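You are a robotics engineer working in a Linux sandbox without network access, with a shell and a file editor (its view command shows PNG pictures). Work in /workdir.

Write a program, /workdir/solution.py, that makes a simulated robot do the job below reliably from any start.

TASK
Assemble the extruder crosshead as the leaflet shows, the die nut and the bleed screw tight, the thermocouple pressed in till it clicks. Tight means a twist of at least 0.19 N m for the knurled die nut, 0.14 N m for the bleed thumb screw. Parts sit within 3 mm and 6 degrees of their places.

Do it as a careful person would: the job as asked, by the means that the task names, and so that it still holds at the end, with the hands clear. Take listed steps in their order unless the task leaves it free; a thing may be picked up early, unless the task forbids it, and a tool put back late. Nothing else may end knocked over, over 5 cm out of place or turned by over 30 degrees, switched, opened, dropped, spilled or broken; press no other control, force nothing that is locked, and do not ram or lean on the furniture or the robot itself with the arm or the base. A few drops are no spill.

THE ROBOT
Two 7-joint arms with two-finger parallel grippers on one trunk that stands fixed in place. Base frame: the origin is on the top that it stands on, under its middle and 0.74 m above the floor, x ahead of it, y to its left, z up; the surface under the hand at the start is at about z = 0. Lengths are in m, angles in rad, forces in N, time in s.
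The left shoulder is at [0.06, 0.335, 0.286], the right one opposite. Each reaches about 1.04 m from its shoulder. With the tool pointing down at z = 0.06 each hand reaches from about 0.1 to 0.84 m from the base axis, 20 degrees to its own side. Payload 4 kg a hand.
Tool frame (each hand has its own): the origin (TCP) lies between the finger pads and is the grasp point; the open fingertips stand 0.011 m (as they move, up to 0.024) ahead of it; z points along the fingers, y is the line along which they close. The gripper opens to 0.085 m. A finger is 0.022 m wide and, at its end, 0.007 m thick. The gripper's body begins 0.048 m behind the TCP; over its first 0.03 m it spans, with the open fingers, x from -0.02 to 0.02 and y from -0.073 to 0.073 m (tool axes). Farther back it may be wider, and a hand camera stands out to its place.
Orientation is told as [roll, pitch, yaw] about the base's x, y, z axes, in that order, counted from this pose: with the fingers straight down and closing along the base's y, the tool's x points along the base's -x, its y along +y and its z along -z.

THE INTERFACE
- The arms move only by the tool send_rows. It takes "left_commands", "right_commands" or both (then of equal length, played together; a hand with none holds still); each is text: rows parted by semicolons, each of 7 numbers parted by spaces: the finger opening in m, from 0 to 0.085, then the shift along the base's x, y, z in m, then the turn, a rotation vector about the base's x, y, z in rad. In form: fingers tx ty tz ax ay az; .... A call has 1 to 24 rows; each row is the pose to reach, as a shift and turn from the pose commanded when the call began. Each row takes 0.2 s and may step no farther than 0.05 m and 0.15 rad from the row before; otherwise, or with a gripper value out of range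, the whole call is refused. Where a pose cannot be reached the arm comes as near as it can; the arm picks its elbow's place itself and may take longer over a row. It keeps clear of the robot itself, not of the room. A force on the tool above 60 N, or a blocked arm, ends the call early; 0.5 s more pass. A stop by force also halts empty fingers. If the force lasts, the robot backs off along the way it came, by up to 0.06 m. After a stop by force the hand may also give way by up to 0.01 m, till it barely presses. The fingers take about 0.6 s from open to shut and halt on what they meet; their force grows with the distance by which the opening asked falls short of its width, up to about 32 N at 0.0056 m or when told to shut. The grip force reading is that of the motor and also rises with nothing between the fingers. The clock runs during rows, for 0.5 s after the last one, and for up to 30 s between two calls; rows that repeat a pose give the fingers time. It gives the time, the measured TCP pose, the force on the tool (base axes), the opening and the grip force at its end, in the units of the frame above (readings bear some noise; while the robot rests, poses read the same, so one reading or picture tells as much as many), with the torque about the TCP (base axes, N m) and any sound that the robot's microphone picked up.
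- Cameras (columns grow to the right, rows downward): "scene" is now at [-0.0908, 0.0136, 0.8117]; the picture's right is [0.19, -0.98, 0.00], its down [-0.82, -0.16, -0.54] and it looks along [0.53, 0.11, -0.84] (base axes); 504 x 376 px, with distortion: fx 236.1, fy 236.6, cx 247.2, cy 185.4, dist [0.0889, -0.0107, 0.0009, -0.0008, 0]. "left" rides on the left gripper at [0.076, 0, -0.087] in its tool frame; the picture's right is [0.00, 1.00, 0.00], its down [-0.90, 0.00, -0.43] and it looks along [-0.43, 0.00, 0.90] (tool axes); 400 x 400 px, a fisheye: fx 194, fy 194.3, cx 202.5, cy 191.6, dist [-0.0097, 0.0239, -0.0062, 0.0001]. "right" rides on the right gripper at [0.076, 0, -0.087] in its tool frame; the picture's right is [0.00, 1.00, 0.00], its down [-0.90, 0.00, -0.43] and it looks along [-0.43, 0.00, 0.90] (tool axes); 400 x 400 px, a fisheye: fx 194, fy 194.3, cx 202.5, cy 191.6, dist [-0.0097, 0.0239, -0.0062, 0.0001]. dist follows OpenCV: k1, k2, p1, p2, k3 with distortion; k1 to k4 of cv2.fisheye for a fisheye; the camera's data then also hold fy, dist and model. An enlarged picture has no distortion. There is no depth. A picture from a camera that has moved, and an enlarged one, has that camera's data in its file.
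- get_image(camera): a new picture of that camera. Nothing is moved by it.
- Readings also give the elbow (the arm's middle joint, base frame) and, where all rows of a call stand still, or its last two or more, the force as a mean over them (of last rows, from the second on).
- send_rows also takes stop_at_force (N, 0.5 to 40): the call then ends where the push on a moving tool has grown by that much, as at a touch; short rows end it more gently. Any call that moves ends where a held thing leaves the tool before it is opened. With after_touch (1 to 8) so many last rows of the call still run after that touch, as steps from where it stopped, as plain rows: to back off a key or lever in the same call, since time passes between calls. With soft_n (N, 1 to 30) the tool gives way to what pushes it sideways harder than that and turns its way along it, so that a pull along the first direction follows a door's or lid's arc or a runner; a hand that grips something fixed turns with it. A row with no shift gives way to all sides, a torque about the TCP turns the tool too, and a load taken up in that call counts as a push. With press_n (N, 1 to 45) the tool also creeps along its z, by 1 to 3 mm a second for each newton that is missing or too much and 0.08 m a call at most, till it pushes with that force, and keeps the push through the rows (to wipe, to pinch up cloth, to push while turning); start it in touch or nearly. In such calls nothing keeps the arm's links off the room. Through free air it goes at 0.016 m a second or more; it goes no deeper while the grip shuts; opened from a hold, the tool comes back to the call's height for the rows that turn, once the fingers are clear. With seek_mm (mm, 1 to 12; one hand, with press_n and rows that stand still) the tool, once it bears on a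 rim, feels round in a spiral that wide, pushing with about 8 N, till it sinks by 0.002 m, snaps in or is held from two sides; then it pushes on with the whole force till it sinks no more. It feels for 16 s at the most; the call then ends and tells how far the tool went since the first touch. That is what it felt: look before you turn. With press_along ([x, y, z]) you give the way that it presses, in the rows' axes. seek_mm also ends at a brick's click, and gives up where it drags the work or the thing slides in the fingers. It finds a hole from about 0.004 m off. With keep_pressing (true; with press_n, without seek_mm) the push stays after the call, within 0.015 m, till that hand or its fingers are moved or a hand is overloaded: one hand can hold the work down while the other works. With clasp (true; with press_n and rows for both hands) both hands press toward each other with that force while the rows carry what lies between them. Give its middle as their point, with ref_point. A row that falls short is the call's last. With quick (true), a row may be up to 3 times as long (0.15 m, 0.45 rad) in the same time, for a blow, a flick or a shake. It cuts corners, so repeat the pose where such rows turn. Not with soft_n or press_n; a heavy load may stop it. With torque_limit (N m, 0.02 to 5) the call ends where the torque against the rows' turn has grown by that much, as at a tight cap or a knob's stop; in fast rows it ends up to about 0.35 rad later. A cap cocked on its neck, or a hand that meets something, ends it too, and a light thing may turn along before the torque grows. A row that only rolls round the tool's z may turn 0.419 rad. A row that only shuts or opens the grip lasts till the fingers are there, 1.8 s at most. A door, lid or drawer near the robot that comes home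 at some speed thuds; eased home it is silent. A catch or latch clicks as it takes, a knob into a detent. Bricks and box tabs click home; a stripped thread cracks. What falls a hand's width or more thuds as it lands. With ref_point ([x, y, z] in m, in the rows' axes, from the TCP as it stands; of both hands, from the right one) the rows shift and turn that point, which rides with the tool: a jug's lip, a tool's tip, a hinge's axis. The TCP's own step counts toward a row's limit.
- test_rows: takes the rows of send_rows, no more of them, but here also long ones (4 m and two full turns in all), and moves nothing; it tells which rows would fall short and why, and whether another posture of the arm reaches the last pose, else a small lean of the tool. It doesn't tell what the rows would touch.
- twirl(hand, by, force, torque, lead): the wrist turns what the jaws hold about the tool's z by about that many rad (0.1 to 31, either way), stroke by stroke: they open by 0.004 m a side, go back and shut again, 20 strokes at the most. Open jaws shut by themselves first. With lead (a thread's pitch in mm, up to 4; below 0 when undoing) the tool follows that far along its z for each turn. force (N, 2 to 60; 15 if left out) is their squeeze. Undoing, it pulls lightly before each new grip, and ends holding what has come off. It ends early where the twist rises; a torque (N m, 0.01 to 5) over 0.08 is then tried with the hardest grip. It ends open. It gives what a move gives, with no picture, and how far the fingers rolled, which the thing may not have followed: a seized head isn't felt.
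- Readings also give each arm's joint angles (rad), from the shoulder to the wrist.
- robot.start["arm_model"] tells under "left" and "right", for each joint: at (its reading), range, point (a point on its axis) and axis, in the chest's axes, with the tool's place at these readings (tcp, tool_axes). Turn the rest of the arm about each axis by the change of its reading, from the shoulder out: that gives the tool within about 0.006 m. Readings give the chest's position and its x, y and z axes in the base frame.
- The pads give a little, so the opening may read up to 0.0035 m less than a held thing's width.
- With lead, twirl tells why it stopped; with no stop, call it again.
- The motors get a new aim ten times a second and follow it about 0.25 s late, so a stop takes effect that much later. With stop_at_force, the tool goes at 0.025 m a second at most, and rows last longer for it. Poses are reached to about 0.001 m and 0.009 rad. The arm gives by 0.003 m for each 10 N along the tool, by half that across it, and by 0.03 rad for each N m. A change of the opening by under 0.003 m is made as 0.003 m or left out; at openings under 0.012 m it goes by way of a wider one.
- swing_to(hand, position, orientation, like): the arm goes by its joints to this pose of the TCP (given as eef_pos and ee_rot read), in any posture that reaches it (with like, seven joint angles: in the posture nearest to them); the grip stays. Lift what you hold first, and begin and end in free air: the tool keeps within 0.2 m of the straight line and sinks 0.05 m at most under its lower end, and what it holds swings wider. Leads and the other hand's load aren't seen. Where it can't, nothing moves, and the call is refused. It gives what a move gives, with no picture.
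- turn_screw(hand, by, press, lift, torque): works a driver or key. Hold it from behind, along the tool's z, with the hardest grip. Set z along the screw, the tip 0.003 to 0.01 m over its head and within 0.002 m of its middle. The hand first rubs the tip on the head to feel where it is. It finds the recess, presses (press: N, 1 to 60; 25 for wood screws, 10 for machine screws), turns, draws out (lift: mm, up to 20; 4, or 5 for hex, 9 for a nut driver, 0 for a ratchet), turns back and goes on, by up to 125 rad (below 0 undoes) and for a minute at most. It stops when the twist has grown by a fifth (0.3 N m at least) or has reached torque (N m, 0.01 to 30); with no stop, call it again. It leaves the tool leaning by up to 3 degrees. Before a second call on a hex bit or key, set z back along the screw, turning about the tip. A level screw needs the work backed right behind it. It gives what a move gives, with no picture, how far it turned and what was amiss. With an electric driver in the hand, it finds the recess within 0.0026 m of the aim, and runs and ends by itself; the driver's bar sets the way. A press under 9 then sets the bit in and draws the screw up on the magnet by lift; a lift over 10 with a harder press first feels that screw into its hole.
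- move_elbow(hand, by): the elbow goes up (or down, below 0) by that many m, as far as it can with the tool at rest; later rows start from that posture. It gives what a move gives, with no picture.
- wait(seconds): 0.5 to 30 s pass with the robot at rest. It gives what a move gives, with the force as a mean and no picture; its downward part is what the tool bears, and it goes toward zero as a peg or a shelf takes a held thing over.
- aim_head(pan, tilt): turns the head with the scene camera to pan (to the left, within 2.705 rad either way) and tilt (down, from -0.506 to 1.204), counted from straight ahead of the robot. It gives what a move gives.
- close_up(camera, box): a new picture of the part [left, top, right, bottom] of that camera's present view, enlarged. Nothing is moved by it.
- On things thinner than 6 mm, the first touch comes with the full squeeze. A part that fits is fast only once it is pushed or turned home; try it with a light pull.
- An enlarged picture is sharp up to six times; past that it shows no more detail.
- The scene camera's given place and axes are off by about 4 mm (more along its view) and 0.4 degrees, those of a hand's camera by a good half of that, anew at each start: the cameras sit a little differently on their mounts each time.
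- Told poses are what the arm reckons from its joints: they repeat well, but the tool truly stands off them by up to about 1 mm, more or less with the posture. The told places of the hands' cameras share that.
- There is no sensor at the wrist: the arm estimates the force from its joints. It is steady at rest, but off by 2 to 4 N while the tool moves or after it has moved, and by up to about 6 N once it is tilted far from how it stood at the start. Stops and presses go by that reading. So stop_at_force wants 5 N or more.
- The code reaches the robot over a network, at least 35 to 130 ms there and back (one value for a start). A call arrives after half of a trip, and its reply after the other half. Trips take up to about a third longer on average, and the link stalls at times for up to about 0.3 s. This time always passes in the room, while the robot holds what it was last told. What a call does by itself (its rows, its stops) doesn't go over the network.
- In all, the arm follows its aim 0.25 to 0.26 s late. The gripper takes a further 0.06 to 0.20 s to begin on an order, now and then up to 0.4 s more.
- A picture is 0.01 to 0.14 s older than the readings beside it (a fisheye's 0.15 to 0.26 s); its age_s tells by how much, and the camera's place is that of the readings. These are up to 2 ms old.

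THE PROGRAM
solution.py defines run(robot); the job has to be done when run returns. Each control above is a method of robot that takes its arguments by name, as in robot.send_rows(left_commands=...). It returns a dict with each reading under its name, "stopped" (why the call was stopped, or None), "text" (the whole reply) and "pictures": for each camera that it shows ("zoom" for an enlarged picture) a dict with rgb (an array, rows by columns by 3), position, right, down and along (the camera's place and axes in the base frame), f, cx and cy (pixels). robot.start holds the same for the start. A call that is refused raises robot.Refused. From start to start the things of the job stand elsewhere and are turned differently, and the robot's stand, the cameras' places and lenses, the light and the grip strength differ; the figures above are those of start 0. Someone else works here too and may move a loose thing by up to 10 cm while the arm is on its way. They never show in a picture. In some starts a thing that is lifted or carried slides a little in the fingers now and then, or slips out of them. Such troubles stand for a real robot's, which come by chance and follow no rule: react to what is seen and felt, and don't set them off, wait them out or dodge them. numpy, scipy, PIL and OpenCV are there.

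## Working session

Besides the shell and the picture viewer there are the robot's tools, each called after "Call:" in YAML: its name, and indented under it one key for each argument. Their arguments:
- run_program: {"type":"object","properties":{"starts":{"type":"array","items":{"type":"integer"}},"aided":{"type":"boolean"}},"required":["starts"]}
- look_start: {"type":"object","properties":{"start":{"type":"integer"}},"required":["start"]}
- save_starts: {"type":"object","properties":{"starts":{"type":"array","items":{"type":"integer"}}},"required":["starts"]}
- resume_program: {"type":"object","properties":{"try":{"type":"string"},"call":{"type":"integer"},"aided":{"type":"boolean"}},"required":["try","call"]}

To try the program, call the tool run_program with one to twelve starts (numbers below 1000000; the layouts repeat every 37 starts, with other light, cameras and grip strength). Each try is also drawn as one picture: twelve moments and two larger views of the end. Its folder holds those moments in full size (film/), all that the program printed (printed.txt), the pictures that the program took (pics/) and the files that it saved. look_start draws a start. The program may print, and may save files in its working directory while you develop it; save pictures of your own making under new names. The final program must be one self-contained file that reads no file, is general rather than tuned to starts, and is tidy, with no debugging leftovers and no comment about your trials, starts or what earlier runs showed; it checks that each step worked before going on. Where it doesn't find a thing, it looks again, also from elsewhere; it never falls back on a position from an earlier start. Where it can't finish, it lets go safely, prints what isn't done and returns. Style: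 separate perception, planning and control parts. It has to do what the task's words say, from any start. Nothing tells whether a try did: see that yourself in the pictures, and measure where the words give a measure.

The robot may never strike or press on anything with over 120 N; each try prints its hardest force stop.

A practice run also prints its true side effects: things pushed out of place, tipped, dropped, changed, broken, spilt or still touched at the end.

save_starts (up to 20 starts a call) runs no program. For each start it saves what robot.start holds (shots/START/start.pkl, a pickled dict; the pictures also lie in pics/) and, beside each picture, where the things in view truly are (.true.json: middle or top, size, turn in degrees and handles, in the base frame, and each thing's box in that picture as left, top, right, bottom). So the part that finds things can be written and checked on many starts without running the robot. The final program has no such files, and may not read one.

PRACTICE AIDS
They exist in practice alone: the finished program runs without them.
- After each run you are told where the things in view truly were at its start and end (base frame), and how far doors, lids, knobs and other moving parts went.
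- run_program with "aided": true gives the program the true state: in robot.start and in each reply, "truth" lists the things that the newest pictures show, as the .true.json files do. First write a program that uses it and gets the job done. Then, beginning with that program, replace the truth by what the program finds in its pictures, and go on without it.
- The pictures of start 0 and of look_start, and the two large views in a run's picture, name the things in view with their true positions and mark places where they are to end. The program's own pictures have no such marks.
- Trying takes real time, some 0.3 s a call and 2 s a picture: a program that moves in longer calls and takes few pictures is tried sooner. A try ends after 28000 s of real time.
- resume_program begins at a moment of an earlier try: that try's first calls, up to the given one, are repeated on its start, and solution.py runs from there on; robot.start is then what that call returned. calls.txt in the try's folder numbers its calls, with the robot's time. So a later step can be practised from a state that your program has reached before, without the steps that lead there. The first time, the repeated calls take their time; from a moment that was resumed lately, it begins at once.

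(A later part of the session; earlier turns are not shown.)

```bash
cd /workdir; cat src/p2_view.py src/p3_match.py src/p4_scene.py
```

```text
# ======================================================================================
# Perception: pictures and edge fitting
# ======================================================================================

def tint(rgb):
    """Brightness, redness and blueness, as logarithms, so that a change of light only shifts them."""
    r, g, b = np.moveaxis(np.log(rgb + 10), -1, 0)
    return np.stack([(r + g + b) / 3, r - g, b - g], -1)


class View:
    """One picture, with its camera's lens and place (`mount` corrects the told place) and the
    robot's bodies as they stood."""

    def __init__(self, picture, mount=np.eye(4), robot=()):
        self.rgb, self.robot = np.asarray(picture["rgb"]), robot
        self.told = frame(picture["position"], np.c_[picture["right"], picture["down"], picture["along"]])
        self.told[:3, :3] = Rotation.from_matrix(self.told[:3, :3]).as_matrix()
        self.focal = np.array([picture["f"], picture.get("fy", picture["f"])])
        self.centre = np.array([picture["cx"], picture["cy"]])
        self.model, self.dist = picture.get("model"), picture.get("dist")
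        self.size = np.array(self.rgb.shape[1::-1])
        self.smooth = cv2.GaussianBlur(self.rgb.astype(np.float32), (0, 0), 0.8)
        self.pose = self.told @ mount

    @cached_property
    def mat(self):
        """The tint of the green bench mat in this picture, which stands for its light."""
        tints = tint(self.smooth[::4, ::4]).reshape(-1, 3)
        green = tints[(tints[:, 1] < -0.04) & (tints[:, 2] < -0.06) & (tints[:, 1:].sum(1) < -0.17)]
        return np.median(green, axis=0) if len(green) > 100 else np.array([4.6, -0.15, -0.19])

    @property
    def eye(self):
        return self.pose[:3, 3]

    def project(self, points, pose=None):
        """Pixels of base-frame points; those outside the lens's field land far off the picture."""
        seen = local(self.pose if pose is None else pose, points)
        aside = np.maximum(np.hypot(seen[..., 0], seen[..., 1]), 1e-12)
        angle = np.arctan2(aside, seen[..., 2])
        if self.model == "fisheye":
            out = angle * np.polyval([*self.dist[::-1], 1], angle ** 2)
        else:
            out = np.tan(np.minimum(angle, 1.3))
            if self.model == "radial":
                out = out * (1 + self.dist[0] * out ** 2 + self.dist[1] * out ** 4)
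        out = np.where(angle < (1.08 if self.model else 1.3), out, 10)
        return seen[..., :2] * (out / aside)[..., None] * self.focal + self.centre

    def shows(self, pixels, border=2):
        return ((pixels >= border) & (pixels <= self.size - 1 - border)).all(-1)

    def pixel_size(self, point):
        return np.linalg.norm(point - self.eye) / self.focal[0]


def sample(image, pixels):
    """Values of an image at a two-dimensional array of pixel places."""
    return cv2.remap(image, pixels.astype(np.float32), None, cv2.INTER_LINEAR, borderMode=cv2.BORDER_REPLICATE)


class Outline:
    """The edges of a body that one view can see, and the picture's contrast across them."""

    def __init__(self, view, body, screens, reach):
        grain = view.pixel_size(body.pose[:3, 3])
        points, directions = body.shape.edges(local(body.pose, view.eye), max(4 * grain, 0.8 * MM))
        self.reach = max(2.5, reach / grain)
        world = placed(body.pose, points)
        keep = np.flatnonzero(view.shows(view.project(world), 4))
        for screen in (body, *view.robot, *screens):
            keep = keep[~screen.hides(world[keep], view.eye)]
        self.view, self.body, self.points, self.grain = view, body, points[keep], grain
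        self.pixels = view.project(world[keep])
        along = unit(view.project(placed(body.pose, self.points + 1e-4 * directions[keep])) - self.pixels)
        self.normals = along[:, ::-1] * (1, -1)
        self.steps = np.arange(-np.ceil(self.reach) - 2, np.ceil(self.reach) + 2.1, 0.5)
        self.contrast = np.zeros((len(keep), len(self.steps)))
        if len(keep):
            across = self.pixels[:, None] + self.steps[:, None] * self.normals[:, None]
            colours = np.sqrt(sum(sample(view.smooth, across + k * along[:, None]) for k in (-1.5, 0, 1.5)) / 3 + 8)
            self.contrast[:, 1:-1] = np.linalg.norm(colours[:, 2:] - colours[:, :-2], axis=2)

    def matches(self):
        """For each point, the offset in pixels to the likeliest edge, and a weight for it."""
        before, here, after = self.contrast[:, :-2], self.contrast[:, 1:-1], self.contrast[:, 2:]
        steps, rows = self.steps[1:-1], np.arange(len(here))
        peak = (here >= before) & (here > after) & (np.abs(steps) <= self.reach)
        strength = peak * here ** 2 / (here ** 2 + 0.35 ** 2)
        best = (strength * np.exp(-(steps / self.reach) ** 2)).argmax(1)
        a, b, c = before[rows, best], here[rows, best], after[rows, best]
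        return steps[best] + 0.25 * (c - a) / np.maximum(2 * b - a - c, 1e-6), strength[rows, best]

    def support(self):
        """The share of the points that lie on an edge of the picture."""
        offsets, weights = self.matches()
        return float(np.mean((np.abs(offsets) < 1.3) & (weights > 0.2))) if len(offsets) else 0.0


def fit_edges(arrange, spread, screens=(), reaches=(2 * MM, 1 * MM, 0.5 * MM, 0.3 * MM)):
    """Least-squares fit of models to the edges in pictures.

    `arrange(x)` gives a list of (view, camera pose, body) for the unknowns x, which start at zero
    and are expected within `spread`. Returns x and the share of the edges that were found."""
    spread = np.asarray(spread, float)
    x = np.zeros(len(spread))

    def outlines(reach):
        for view, pose, _ in arrange(x):
            view.pose = pose
        return [Outline(view, body, screens, reach) for view, _, body in arrange(x)]

    def across(lines, x):
        return np.concatenate([((view.project(placed(body.pose, line.points), pose) - line.pixels)
                                * line.normals).sum(1) for line, (view, pose, body) in zip(lines, arrange(x))])

    for reach in reaches:
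        lines = outlines(reach)
        offsets, weights = map(np.concatenate, zip(*(line.matches() for line in lines)))
        scale = np.concatenate([np.full(len(line.points), max(0.5, line.reach / 4)) for line in lines])
        slopes = np.stack([across(lines, x + 0.01 * step) for step in np.diag(spread)], 1) / 0.01
        change = np.zeros(len(x))
        for _ in range(6):
            trust = 0.1 * weights / (scale ** 2 + (offsets - slopes @ change) ** 2) / (
                1 + ((offsets - slopes @ change) / (3 * scale)) ** 2)
            change = np.linalg.solve(slopes.T * trust @ slopes + np.eye(len(x)), slopes.T * trust @ offsets - x / spread)
        x = x + change * spread
    lines = outlines(0)
    return x, float(np.average([line.support() for line in lines], weights=[len(line.points) + 1e-9 for line in lines]))



# ======================================================================================
# Perception: finding shapes by their colours
# ======================================================================================

# Each material's tint against the mat's, as means and then spreads: first where the surface
# mirrors the bench, then where it mirrors the room above.
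TINTS = {
    "steel": ((-0.33, 0.02, 0.02, 0.18, 0.06, 0.05), (0.58, 0.17, 0.15, 0.2, 0.03, 0.03)),
    "gunmetal": ((-0.57, 0.03, 0.05, 0.17, 0.04, 0.04), (0.48, 0.17, 0.16, 0.18, 0.03, 0.03)),
    "black": ((-1.29, -0.01, 0.05, 0.35, 0.06, 0.07), (-0.44, 0.11, 0.18, 0.24, 0.03, 0.05)),
    "hole": ((-1.21, 0.13, 0.11, 0.59, 0.06, 0.06), (-0.35, 0.18, 0.17, 0.69, 0.06, 0.1)),
    "ceramic": ((0.33, 0.17, 0.07, 0.2, 0.03, 0.03), (0.64, 0.19, 0.09, 0.15, 0.03, 0.03)),
    "brass": ((-0.58, 0.2, -0.34, 0.25, 0.08, 0.19), (0.29, 0.33, -0.41, 0.26, 0.07, 0.13)),
    "red": ((-0.41, 1.1, 0.02, 0.2, 0.25, 0.04), (0.04, 0.9, 0.08, 0.15, 0.23, 0.04)),
    "yellow": ((0.13, 0.34, -0.3, 0.15, 0.03, 0.07), (0.3, 0.33, -0.58, 0.15, 0.05, 0.19)),
    "copper": ((0.3, 0.46, -0.17, 0.35, 0.17, 0.11), (0.3, 0.46, -0.17, 0.35, 0.17, 0.11)),
    "blue": ((-0.8, -0.23, 0.35, 0.15, 0.09, 0.08), (-0.0, -0.21, 0.43, 0.33, 0.06, 0.03)),
    "cream": ((-0.02, 0.18, 0.03, 0.43, 0.04, 0.03), (0.72, 0.2, 0.07, 0.15, 0.03, 0.03)),
    "paper": ((0.47, 0.2, 0.1, 0.3, 0.03, 0.03), (0.46, 0.2, 0.1, 0.24, 0.03, 0.03)),
    "wall": ((0.12, 0.12, 0.15, 0.25, 0.03, 0.03), (0.12, 0.12, 0.15, 0.25, 0.03, 0.03))}
MAT_SPREADS = ((0.13, 0.022, 0.022), (0.3, 0.035, 0.035))


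def likelihood(tints, mean, spread):
    return (1 + (((tints - mean) / spread) ** 2).sum(-1) / 6) ** -4.5 / (14 * np.prod(spread))


class Patch:
    """A grid of sight lines in one view, with the odds that each shows a material and not the mat."""

    def __init__(self, view, points, screens):
        pixels = view.project(points)
        self.view, self.rays = view, unit(points - view.eye)
        self.tints = tint(sample(view.smooth, pixels)) - view.mat
        self.plain = (0.8 * likelihood(self.tints, 0, MAT_SPREADS[0])
                      + 0.2 * likelihood(self.tints, (-0.25, 0, 0), MAT_SPREADS[1]) + 0.1)
        self.open, self.backed, self.known = view.shows(pixels), np.zeros(points.shape[:2], bool), {}
        for body in (*view.robot, *screens):
            covered = cv2.dilate(np.uint8(looks_of(body, view.eye, self.rays) >= 0), np.ones((3, 3))) > 0
            if body.shape.backdrop:
                looks = 2 * body.shape.solids[0].material + np.arange(2)
                self.plain[covered] += sum(self.likelihood(look)[covered] for look in looks)
                self.backed |= covered
            else:
                self.open &= ~covered

    def likelihood(self, look):
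        numbers = TINTS[MATERIALS[look // 2]][look % 2]
        return likelihood(self.tints, numbers[:3], numbers[3:])

    def odds(self, look):
        """Log odds for one look; a backdrop may hide what is sought, so it speaks less against it."""
        if look not in self.known:
            ratio = np.clip(self.likelihood(look) / self.plain, np.where(self.backed, 0.5, 0.08), 12)
            self.known[look] = np.float32(np.log(ratio) * self.open)
        return self.known[look]


def looks_of(body, eye, rays):
    """What each sight line would show of the body: twice its material's number, plus one where the
    surface mirrors what is above; below zero where the line misses."""
    flat = rays.reshape(-1, 3)
    _, normals, materials = body.hit(eye, flat)
    upward = flat[:, 2] - 2 * (flat * normals).sum(1) * normals[:, 2] > 0
    return (2 * materials + upward).reshape(rays.shape[:2])


def square(view, centre, grain, half):
    """A square grid of points round a centre, facing the view's eye."""
    axes, steps = axes_along(centre - view.eye), np.arange(-half, half + 1) * grain
    return centre + steps[None, :, None] * axes[:, 0] + steps[:, None, None] * axes[:, 1]


@dataclass
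class Match:
    body: Body
    score: float        # the odds summed over its silhouette, in mm²
    quality: float      # their mean over the part of the silhouette that is in sight
    in_sight: float     # that part's share


def slide_to_fit(view, guesses, screens, grain, slack):
    """Slides each of several bodies, all near one place, level to where its colours fit best.
    Returns the matches, the best first."""
    centre, play = np.mean([body.middle for body in guesses], axis=0), int(slack / grain)
    halves = [int(1.1 * (body.shape.radius + np.linalg.norm(body.middle - centre)) / grain) + 1 for body in guesses]
    mid = max(halves) + play
    patch, matches = Patch(view, square(view, centre, grain, mid), screens), []
    for body, half in zip(guesses, halves):
        window, wide = slice(mid - half, mid + half + 1), slice(mid - half - play, mid + half + play + 1)
        looks = looks_of(body, view.eye, patch.rays[window, window])
        scores = sum(cv2.matchTemplate(patch.odds(look)[wide, wide], np.float32(looks == look), cv2.TM_CCORR)
                     for look in np.unique(looks[looks >= 0]))
        row, column = np.unravel_index(scores.argmax(), scores.shape)
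        ray = patch.rays[mid - play + row, mid - play + column]
        shift = view.eye + ray * (centre[2] - view.eye[2]) / ray[2] - centre
        seen = patch.open[wide, wide][row:row + len(looks), column:column + len(looks)][looks >= 0]
        matches.append(Match(body.moved(shifted(body.pose, shift)), scores.max() * (grain / MM) ** 2,
                             scores.max() / max(seen.sum(), 1), seen.mean()))
    return sorted(matches, key=lambda match: -match.score)


def spun(body, angles):
    """Copies of a body turned about the upright through its middle."""
    return [body.moved(turned(body.pose, turn(EZ, angle), body.middle)) for angle in angles]


def ground(xs, ys, z):
    """A level grid of points."""
    return np.stack([*np.meshgrid(xs, ys), np.full((len(ys), len(xs)), z)], -1)


def find_crosshead(view, screens):
    """The crosshead, roughly, from a wide view: steel on a blue plate with the rack beside it."""
    points = ground(np.arange(0, 0.9, 0.005), np.arange(-0.6, 0.6, 0.005), 0.02)
    patch = Patch(view, points, screens)
    blue, steel = (cv2.blur(np.maximum(patch.odds(2 * MATERIALS.index(name) + 1), 0), (31, 31))
                   for name in ("blue", "steel"))
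    promise, best = np.minimum(blue, steel), (0, None)
    for _ in range(3):
        seed = points[np.unravel_index(promise.argmax(), promise.shape)] * (1, 1, 0)
        promise[np.linalg.norm(points - seed, axis=2) < 0.18] = 0
        guesses = spun(Body(CROSSHEAD, frame(seed)), np.radians(range(0, 360, 12)))
        for match in slide_to_fit(view, guesses, screens, 6 * MM, 0.1)[:4]:
            rack = slide_to_fit(view, [Body(RACK, match.body.pose @ RACK_PLACE)], screens, 6 * MM, 0.04)[0]
            if match.quality > 0.4 and match.score + max(rack.score, 0) > best[0]:
                best = match.score + max(rack.score, 0), match.body
    return best[1] and settle(view, best[1], screens, 12, 3 * MM, 0.03).body


def settle(view, body, screens, degrees, grain, slack):
    """The best match of a body that is turned by up to so many degrees from where it is thought to be."""
    return slide_to_fit(view, spun(body, np.radians(np.linspace(-degrees, degrees, 13))), screens, grain, slack)[0]


# ======================================================================================
# Perception: the scene as it is known
# ======================================================================================

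class Scene:
    def __init__(self, crosshead):
        self.crosshead, self.rack = crosshead, Body(RACK, crosshead.pose @ RACK_PLACE)
        self.leaflet, self.loose, self.fitted = None, [], []
        self.cells = ground(np.arange(-0.64, 0.64, 0.02), np.arange(-0.34, 0.49, 0.02), 0).reshape(-1, 3)
        self.seen = np.zeros(len(self.cells), bool)

    @property
    def wall(self):
        return Body(WALL, self.crosshead.pose)

    def things(self):
        return [self.crosshead, self.rack, *self.fitted, *self.loose]

    def bulky(self):
        return [self.wall, self.leaflet]

    def seen_places(self):
        return placed(self.crosshead.pose, self.cells[self.seen])

    def inset(self, points):
        """How far inside the bench's edge each point lies."""
        return (MAT.half - np.abs(local(self.crosshead.pose @ MAT.pose, points)))[..., :2].min(-1)

    def racked(self, part):
        """Whether a part stands in one of the rack's holes."""
        return Obstacles([self.rack]).distance(part.pose[:3, 3], 0.01) < -2 * MM
```

```bash
cd /workdir; cat src/p5_plan.py src/p6_planner.py src/p7_control.py
```

```text
# ======================================================================================
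# Planning: free space and routes
# ======================================================================================

LOOKOUT = 25 * MM       # clearances are told apart up to this
TRAVEL_ROOM = 14 * MM   # wanted all along a swing
JOINT_LEVERS = np.array([0.7, 0.7, 0.6, 0.6, 0.35, 0.35, 0.12])


def effort(start, end):
    """The cost of moving between postures."""
    change = np.abs(end - start)
    return 0.25 * change.max(-1) + 0.1 * change.sum(-1)


class Space:
    """Where one arm may go while the other stands still."""

    def __init__(self, arm, things, bulky, other_arm):
        self.arm = arm
        margins = [0] * len(things) + [8 * MM] * len(bulky) + [15 * MM] * len(other_arm) + [4 * MM]
        self.others = Obstacles([*things, *bulky, *other_arm, TRUNK], margins)
        self.with_column = Obstacles([*things, *bulky, *other_arm, TRUNK, arm.column], margins + [8 * MM])

    def room(self, points, radii=0.0, own_column=True):
        """How far each point, or a ball round it, stays from everything."""
        gaps = (self.with_column if own_column else self.others).distance(points, LOOKOUT + np.max(radii))
        return np.minimum(np.minimum(gaps, points[..., 2]) - radii, LOOKOUT)

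    def arm_room(self, joints):
        """How far the links stay from everything in each posture, the arm's own hand included."""
        chain, rotation, _ = self.arm.forward(joints)
        balls, radii = self.arm.balls(chain), self.arm.RADII
        hand = placed(frame(chain[:, 7], rotation), np.array([(0, 0, -0.01), (0.04, 0, -0.1), (0.04, 0, -0.16)]))
        to_itself = np.linalg.norm(hand[:, :, None] - balls[:, None, :6], axis=3).min((1, 2)) - 0.125
        return np.minimum.reduce([self.room(balls[:, :6], radii[:6], own_column=False).min(1),
                                  self.room(balls[:, 6:], radii[6:]).min(1), to_itself])

    def whole_room(self, joints, points):
        """The same with the hand and what it holds, given as points in the tool frame."""
        chain, rotation, _ = self.arm.forward(joints)
        return np.minimum(self.arm_room(joints), self.room(placed(frame(chain[:, 7], rotation), points)).min(1))

    def passes(self, start, end, points):
        """Whether the straight way between two postures is clear; its ends may be in tighter places."""
        shares = np.linspace(0, 1, int(np.abs(end - start) @ JOINT_LEVERS / 0.03) + 3)
        rooms = self.whole_room(start + shares[:, None] * (end - start), points)
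        travelled = shares * (np.abs(end - start) @ JOINT_LEVERS)
        eased = np.minimum(rooms[0] + 0.05 * travelled, rooms[-1] + 0.05 * travelled[::-1]) - 2 * MM
        return bool((rooms >= np.minimum(eased, TRAVEL_ROOM)).all())

    def route(self, start, end, points):
        """Postures to swing through, one after the other, or None if no clear way is found."""
        if self.passes(start, end, points):
            return [end]
        random = np.random.default_rng(0)
        ends = np.array([start, end])
        raised = [self.arm.follow(ends, shifted(np.array([*map(self.arm.tool_pose, ends)]), lift * EZ))[0]
                  for lift in (0.07, 0.15, 0.25)]
        middles = (start + end) / 2 + random.normal(0, 0.4, (60, 7)) - random.uniform(0, 0.9, (60, 1)) * np.eye(7)[1]
        middles[:, 3] -= random.uniform(0, 0.8, 60)
        stops = np.vstack([*raised, np.mean(raised, axis=1), middles])
        stops = stops[self.arm.comfortable(stops) & (self.whole_room(stops, points) > TRAVEL_ROOM + 2 * MM)]
        leaving, arriving = [], []
        for stop in stops[np.argsort(effort(start, stops) + effort(stops, end))]:
            leaves, arrives = self.passes(start, stop, points), self.passes(stop, end, points)
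            if leaves and arrives:
                return [stop, end]
            for first, second in ([(stop, other) for other in arriving[:3] if leaves]
                                  + [(other, stop) for other in leaving[:3] if arrives]):
                if self.passes(first, second, points):
                    return [first, second, end]
            leaving, arriving = leaving + [stop] * leaves, arriving + [stop] * arrives
        return None

    def reaching(self, poses):
        """The postures that reach a stack of poses with the links clear: pose numbers, joints, costs."""
        numbers, joints, swivels = self.arm.postures(poses)
        if not len(numbers):
            return numbers, joints, swivels
        rooms = self.arm_room(joints)
        slack = np.minimum(joints - self.arm.low, self.arm.high - joints).min(1)
        costs = (0.5 * swivels ** 2 + 30 * (LOOKOUT - rooms).clip(0) + 2 * (0.4 - slack).clip(0)
                 + 2 * (0.5 - np.abs(joints[:, 5])).clip(0) + (0.8 - joints[:, 3]).clip(0) + (np.abs(joints[:, 2]) > 2))
        keep = rooms > 6 * MM
        return numbers[keep], joints[keep], costs[keep]


# ======================================================================================
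# Planning: grips, and the legs by which a part gets to its seat
# ======================================================================================

STEEPEST = np.radians(68)   # the most that the tool leans from the upright near the bench
TAKING_GAP, LEAVING_GAP = 6 * MM, 4 * MM    # between each open pad and the part


@dataclass(eq=False)
class Grip:
    pose: np.ndarray    # of the tool, in the part's frame
    width: float
    pitch: int = 0      # degrees between the fingers and the part's own downward axis
    cost: float = 0.0

    def opening(self, gap):
        return min(round((self.width + 2 * gap) / MM), round(WIDEST / MM))

    @lru_cache(maxsize=None)
    def corners(self, gap):
        """The corners of the fingertips, shut and open, in the part's frame."""
        half, tip = self.width / 2, tip_reach(self.width)
        return placed(self.pose, [(x * PAD_WIDTH / 2, y * out, tip) for x in (-1, 1) for y in (-1, 1)
                                  for out in (half, half + gap + 7 * MM)])


@lru_cache(maxsize=None)
def grips(kind):
    """The ways in which the pads can hold a part across its axis, grouped by pitch."""
    found = defaultdict(list)
    heights = np.arange(0, kind.height, 0.5 * MM) + 0.25 * MM
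    for spin, stretches in ((0, kind.widths), (np.pi / 2, kind.depths))[:2 - kind.round]:
        widths = sum(width * MM * ((heights > low * MM) & (heights < high * MM)) for width, low, high in stretches)
        for pitch in range(-165, 181, 15):
            axes = turn(EZ, spin) @ turn(EY, np.radians(pitch)) @ FINGERS_DOWN
            for depth in (8,) if pitch % 180 == 0 else (-2, 1, 4, 8):
                for level in np.arange(-6 * MM, kind.height + 8 * MM, (1 if pitch % 180 == 0 else 3) * MM):
                    ahead, aside = (heights - level) * axes[2, 2] - depth * MM, np.abs((heights - level) * axes[2, 0])
                    inset = np.minimum.reduce([-ahead, ahead + PAD_LENGTH, PAD_WIDTH / 2 - aside])
                    width = widths[inset > -1.5 * MM].max(initial=0)
                    contact = 0.5 * MM * np.sum((inset > 0) & (widths == width))
                    pose = frame(level * EZ + (depth * MM - tip_reach(width)) * axes[:, 2], axes)
                    behind = local(pose, kind.shape.skin(4 * MM))
                    fits = not ((behind[:, 2] < -14 * MM) & (np.abs(behind[:, 1]) > width / 2 + MM)).any()
                    if width and contact >= 5 * MM and fits and behind[:, 2].min() > -40 * MM:
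                        cost = 100 * max(0, 16 * MM - contact) + 0.5 * (width < widths.max() - 3 * MM)
                        found[pitch, spin].append(Grip(pose, width, pitch, cost + 0.02 * (8 - depth)))
    return tuple(map(tuple, found.values()))


@dataclass(eq=False)
class Stop:
    """How one hand gets at a part: down from a hover to the tool's pose, and back the same way."""
    tool: np.ndarray
    hover: np.ndarray
    joints: np.ndarray  # at the hover
    cost: float


class Station:
    """A pose of a part at which a hand may take or leave it; a round part may be spun about its axis."""

    def __init__(self, part, spaces, gap, rise=0.1, enclosed=False):
        self.part, self.spaces, self.gap, self.rise, self.enclosed = part, spaces, gap, rise, enclosed
        self.frames = part.pose @ frame(axes=turn(EZ, np.radians(range(0, 360, 15 if part.kind.round else 180))))
        self.itself, self.known = Obstacles([part]), {}

    def leaning(self, grip):
        """For each spin, the cost of how the tool would lean with this grip."""
        roll, down = grip.pose[:3, 1:3].T @ self.frames[:, 2, :3].T
        lean = np.arccos(np.clip(-down, -1, 1))
        return np.where((lean < STEEPEST) & (np.abs(roll) < 0.55), 0.9 * lean ** 1.5 + 2 * np.abs(roll), np.inf)

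    def costs(self, group):
        """For each of some like grips and each spin, the cost of leaning and of tight fingertips."""
        if group not in self.known:
            costs = np.tile(self.leaning(group[0]), (len(group), 1))
            usable = np.isfinite(costs[0])
            corners = placed(self.frames[usable], np.array([grip.corners(self.gap) for grip in group])[:, None])
            rooms = np.minimum(self.spaces["left"].others.distance(corners, 4 * MM), corners[..., 2]).min(2)
            costs[:, usable] += np.where(rooms > 1.4 * MM, 150 * (4 * MM - rooms), np.inf)
            self.known[group] = costs
        return self.known[group]

    def stops(self, hand, grip):
        """The ways in which a hand can use a grip here."""
        if (hand, grip) not in self.known:
            tools = self.frames @ grip.pose
            ways = [np.tile(self.part.axis if self.enclosed else EZ, (len(tools), 1))]
            if not self.enclosed and (tools[:, 2, 2] > -0.99).any():
                ways.append(unit(0.15 * EZ - tools[:, :3, 2]))
            found = (self.stops_along(self.spaces[hand], grip, tools, way) for way in ways)
            self.known[hand, grip] = next((stops for stops in found if stops), [])
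        return self.known[hand, grip]

    def stops_along(self, space, grip, tools, ways):
        costs = self.costs((grip,))[0]
        tools, ways, costs = (values[np.isfinite(costs)] for values in (tools, ways, costs))
        spins, joints, strains = space.reaching(tools)
        if not len(spins):
            return []
        points = hand_points(grip.opening(self.gap))
        load = local(grip.pose, self.part.shape.skin(6 * MM))
        rises = np.array([0, 0.12, 0.3, 0.5, 0.75, 1]) * self.rise
        for spin in np.unique(spins):
            path = shifted(tools[spin], rises[:, None] * ways[spin])
            swept = placed(path[:2], points)
            tight = min(space.room(swept).min(), self.itself.distance(swept, 2 * MM).min())
            if tight > MM:
                hand_rooms = space.room(placed(path[2:], points)).min(1)
                load_rooms = space.room(placed(path[-1 if self.enclosed else 1:], load)).min(1)
                aside = space.room(swept[0, swept[0, :, 2] > 12 * MM]).min()
                if hand_rooms.min() > 2 * MM and load_rooms.min() > MM and min(hand_rooms[-1], load_rooms[-1]) > 8 * MM:
                    costs[spin] += 80 * max(0, 10 * MM - min(aside, hand_rooms.min()))
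                    continue
            costs[spin] = np.inf
        order = np.argsort(costs[spins] + strains)[:np.isfinite(costs[spins]).sum()][:60]
        if not len(order):
            return []
        spins, strains, hovers = spins[order], strains[order], shifted(tools, self.rise * ways)
        above, reached = space.arm.follow(joints[order], hovers[spins], 4)
        reached &= (space.arm_room(above) > 10 * MM) & (np.abs(above - joints[order]).max(1) < 0.9)
        return [Stop(tools[spin], hovers[spin], posture, costs[spin] + strain)
                for spin, posture, strain in zip(spins[reached], above[reached], strains[reached])]


@dataclass(eq=False)
class Leg:
    """One hand takes a part at one station and leaves it at the next."""
    hand: str
    grip: Grip
    pick: Stop
    target: Station
    cost: float


def best_leg(source, target, joints, upright_only=False, patience=3):
    """The cheapest leg between two stations for arms that stand in the given postures, or None."""
    def bound(group):
        return source.leaning(group[0]).min() + target.leaning(group[0]).min() + min(grip.cost for grip in group)

    best = None
    for group in sorted((g for g in grips(source.part.kind) if not (upright_only and g[0].pitch)), key=bound):
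        if bound(group) + 1.2 >= (best.cost if best else np.inf):
            break
        bounds = source.costs(group).min(1) + target.costs(group).min(1) + [grip.cost for grip in group]
        for number, hand in product(np.argsort(bounds)[:min(patience, np.isfinite(bounds).sum())], joints):
            grip = group[number]
            picks = not (best and best.grip in group and best.grip is not grip) and source.stops(hand, grip)
            places = picks and target.stops(hand, grip)
            if places:
                here, there = (np.array([stop.joints for stop in stops]) for stops in (picks, places))
                onward = (effort(here[:, None], there) + [stop.cost for stop in places]).min(1)
                costs = grip.cost + effort(joints[hand], here) + [stop.cost for stop in picks] + onward
                if not best or costs.min() < best.cost:
                    best = Leg(hand, grip, picks[costs.argmin()], target, costs.min())
    return best


def first_leg(source, seat, rests, joints, upright_only):
    """The first of the fewest legs from a part's place to its seat, by way of rests on the bench."""
    @lru_cache(maxsize=None)
    def plan(start, legs):
        if legs == 1:
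            leg = best_leg(start, seat, joints, upright_only)
            return leg and (leg.cost, leg)
        plans = []
        for rest in rests():
            onward = rest is not start and plan(rest, legs - 1)
            leg = onward and best_leg(start, rest, joints, patience=2)
            if leg:
                plans.append((leg.cost + onward[0], leg))
            if len(plans) == 3:
                break
        return min(plans, key=lambda found: found[0], default=None)

    return next((found[1] for found in (plan(source, legs) for legs in (1, 2, 3)) if found), None)


class Planner:
    """Plans for either hand in the scene as it is known, with the other hand parked."""

    def __init__(self, arms, scene):
        self.arms, self.scene, self.parks = arms, scene, {}

    def space(self, hand, other_joints, without=None):
        things = [body for body in self.scene.things() if body is not without]
        return Space(self.arms[hand], things, self.scene.bulky(), self.arms[other(hand)].bodies(other_joints, WIDEST))

    def parked(self, hand, joints):
        """A high posture, out of the other arm's way and out of the head's view."""
        outward = np.sign(self.arms[hand].shoulder[1] * self.arms[hand].axes[0, 2])
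        choice = np.array([(outward * bearing, -0.3, 0, 1.3, 0, 1.5, np.clip(joints[hand][6], -2.8, 2.8))
                           for bearing in (0.7, 0.35, 0, -0.3)])
        rooms = Space(self.arms[hand], [], self.scene.bulky(), []).whole_room(choice, hand_points(85))
        return choice[rooms.round(3).argmax()]

    def spaces(self, joints, without=None):
        return {hand: self.space(hand, self.parked(other(hand), joints), without) for hand in HANDS}

    def seat_station(self, seat, spaces):
        part = Part(seat.kind.shape, seat.pose(self.scene.crosshead), seat.kind)
        return Station(part, spaces, LEAVING_GAP, max(seat.clear + 35, 60) * MM, enclosed=True)

    def free_spots(self, without):
        """A few places on the bench, seen to be empty, that suit both hands."""
        spots = self.scene.seen_places()
        bodies = [*self.scene.things(), *self.scene.bulky(), TRUNK, *(arm.column for arm in self.arms.values())]
        room = Obstacles([body for body in bodies if body is not without]).distance(spots + 0.02 * EZ, 0.12)
        stretch = np.array([np.linalg.norm((spots - arm.shoulder)[:, :2], axis=1) for arm in self.arms.values()])
        merit = 2 * room - (np.abs(stretch - 0.47) - 0.08).clip(0).sum(0)
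        merit[(room < 0.05) | (self.scene.inset(spots) < 0.08)] = -np.inf
        chosen = []
        while len(chosen) < 3 and np.isfinite(merit.max()):
            chosen.append(spots[merit.argmax()])
            merit[np.linalg.norm(spots - chosen[-1], axis=1) < 0.12] = -np.inf
        return chosen

    def leg(self, part, seat, joints):
        """The next leg that brings a part toward its seat, or None."""
        spaces, kind = self.spaces(joints, part), part.kind

        @lru_cache(maxsize=None)
        def rests():
            poses = [frame(spot, turn(EZ, yaw)) @ rest for spot in self.free_spots(part) for rest in kind.steady_rests()
                     for yaw in np.radians(range(0, 360, 360 if kind.round and abs(rest[2, 2]) > 0.99 else 45))]
            return [Station(part.moved(pose), spaces, TAKING_GAP) for pose in poses]

        source = Station(part, spaces, TAKING_GAP, enclosed=self.scene.racked(part))
        return first_leg(source, self.seat_station(seat, spaces), rests, joints, seat.twist > 0)

    def outlooks(self, hand, target, distance, joints):
        """Postures from which a hand's camera has a clear sight of a point, the handiest first.
        Each comes with its cost and the camera's pose."""
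        arm, space = self.arms[hand], self.spaces(joints)[hand]
        cameras = []
        for bearing, dip in product(np.radians(range(0, 360, 20)), np.radians((85, 65, 50, 35))):
            along = np.array([np.cos(dip) * np.cos(bearing), np.cos(dip) * np.sin(bearing), -np.sin(dip)])
            right = np.array([-np.sin(bearing), np.cos(bearing), 0])
            cameras.append(frame(target - distance * along, np.c_[right, np.cross(along, right), along]))
        tools = np.array(cameras) @ inverse(HAND_CAMERA)
        numbers, postures, costs = space.reaching(tools)
        costs = costs + effort(joints[hand], postures) + 2 * (0.9 + np.array(cameras)[numbers, 2, 2]).clip(0)
        free = space.room(placed(tools, hand_points(85))).min(1) > 20 * MM
        screens = [*self.scene.bulky(), TRUNK, *(arm.column for arm in self.arms.values())]
        around = target + 0.025 * np.array([EX, -EX, EY, -EY, EZ])
        for k in np.argsort(costs):
            if free[numbers[k]]:
                free[numbers[k]], camera = False, cameras[numbers[k]]
                if not any(body.hides(around, camera[:3, 3]).any() for body in screens):
                    yield costs[k], arm.follow(postures[k], tools[numbers[k]])[0][0], camera


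# ======================================================================================
# Control: the robot's moves and readings
# ======================================================================================

def rotation_between(start, end):
    return Rotation.from_matrix(end[:3, :3] @ start[:3, :3].T).as_rotvec()


class Rig:
    """The robot's controls, with its latest readings."""

    def __init__(self, robot):
        self.robot, self.readings = robot, dict(robot.start)
        self.lenses = dict(robot.start["pictures"])
        self.arms = {hand: Arm(robot.start["arm_model"][hand], np.array(robot.start["chest position"]))
                     for hand in HANDS}
        self.asked = {hand: min(self.width(hand), WIDEST) for hand in HANDS}
        self.mounts = {camera: np.eye(4) for camera in self.lenses}

    def call(self, name, **arguments):
        reply = getattr(self.robot, name)(**arguments)
        self.readings.update(reply)
        return reply

    @property
    def joints(self):
        return {hand: np.array(self.readings[f"{hand}_joint angles"]) for hand in HANDS}

    def tool(self, hand):
        axes = Rotation.from_euler("xyz", self.readings[f"{hand}_ee_rot"]).as_matrix() @ FINGERS_DOWN
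        return frame(self.readings[f"{hand}_eef_pos"], axes)

    def width(self, hand):
        return self.readings[f"{hand}_width"]

    def force(self, hand):
        return np.array(self.readings[f"{hand}_wrist_force"])

    def bodies(self):
        """The robot as it stands."""
        return [TRUNK, *(body for hand in HANDS for body in self.arms[hand].bodies(self.joints[hand], self.width(hand)))]

    def send(self, hand, steps, **options):
        """Sends rows, given as shifts and turns, with the opening last asked."""
        rows = "; ".join(" ".join(f"{value:.5f}" for value in (self.asked[hand], *step)) for step in steps)
        return self.call("send_rows", **{f"{hand}_commands": rows}, **options)

    def move(self, hand, *poses, stride=0.025, rest=0, **options):
        """Takes the tool straight through the poses, then rests for so many rows."""
        start, steps = self.tool(hand), [np.zeros(6)]
        for pose in poses:
            change = np.r_[pose[:3, 3] - start[:3, 3], rotation_between(start, pose)] - steps[-1]
            count = int(max(np.linalg.norm(change[:3]) / stride, np.linalg.norm(change[3:]) / 0.1)) + 1
            steps += [steps[-1] + change * (k + 1) / count for k in range(count)]
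        steps = steps[1:] + steps[-1:] * rest
        for first in range(0, len(steps), 24):
            reply = self.send(hand, np.array(steps[first:first + 24]) - (steps[first - 1] if first else 0), **options)
            if reply["stopped"]:
                break
        return reply

    def stay(self, hand, rows, **options):
        return self.send(hand, np.zeros((rows, 6)), **options)

    def fingers(self, hand, opening):
        self.asked[hand] = opening
        self.stay(hand, 2)

    def swing(self, hand, joints):
        """Takes the arm straight through its joints to a posture; whether the robot agreed to."""
        pose = self.arms[hand].tool_pose(joints)
        angles = Rotation.from_matrix(pose[:3, :3] @ FINGERS_DOWN).as_euler("xyz")
        try:
            reply = self.call("swing_to", hand=hand, position=pose[:3, 3].tolist(), orientation=angles.tolist(),
                              like=joints.tolist())
        except self.robot.Refused:
            return False
        if reply["stopped"]:
            raise Trouble(f"the {hand} arm was stopped on its way: {reply['stopped']}")
        return True

    def camera(self, name):
        """A view with that camera's lens and its present place, but no fresh picture."""
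        view = View(self.lenses[name], self.mounts[name])
        if name in HANDS:
            view.pose = self.tool(name) @ HAND_CAMERA @ self.mounts[name]
        return view

    def close_up(self, name, target, span):
        """An enlarged picture that is about `span` wide at the target."""
        camera = self.camera(name)
        half = np.clip(span / camera.pixel_size(target) / 2, camera.size[0] / 12, camera.size[0] / 3)
        half = half * camera.size / camera.size[0]
        middle = np.clip(camera.project(target), half, camera.size - half)
        box = np.r_[middle - half, middle + half].round().astype(int).tolist()
        return View(self.call("close_up", camera=name, box=box)["pictures"]["zoom"], self.mounts[name])
```

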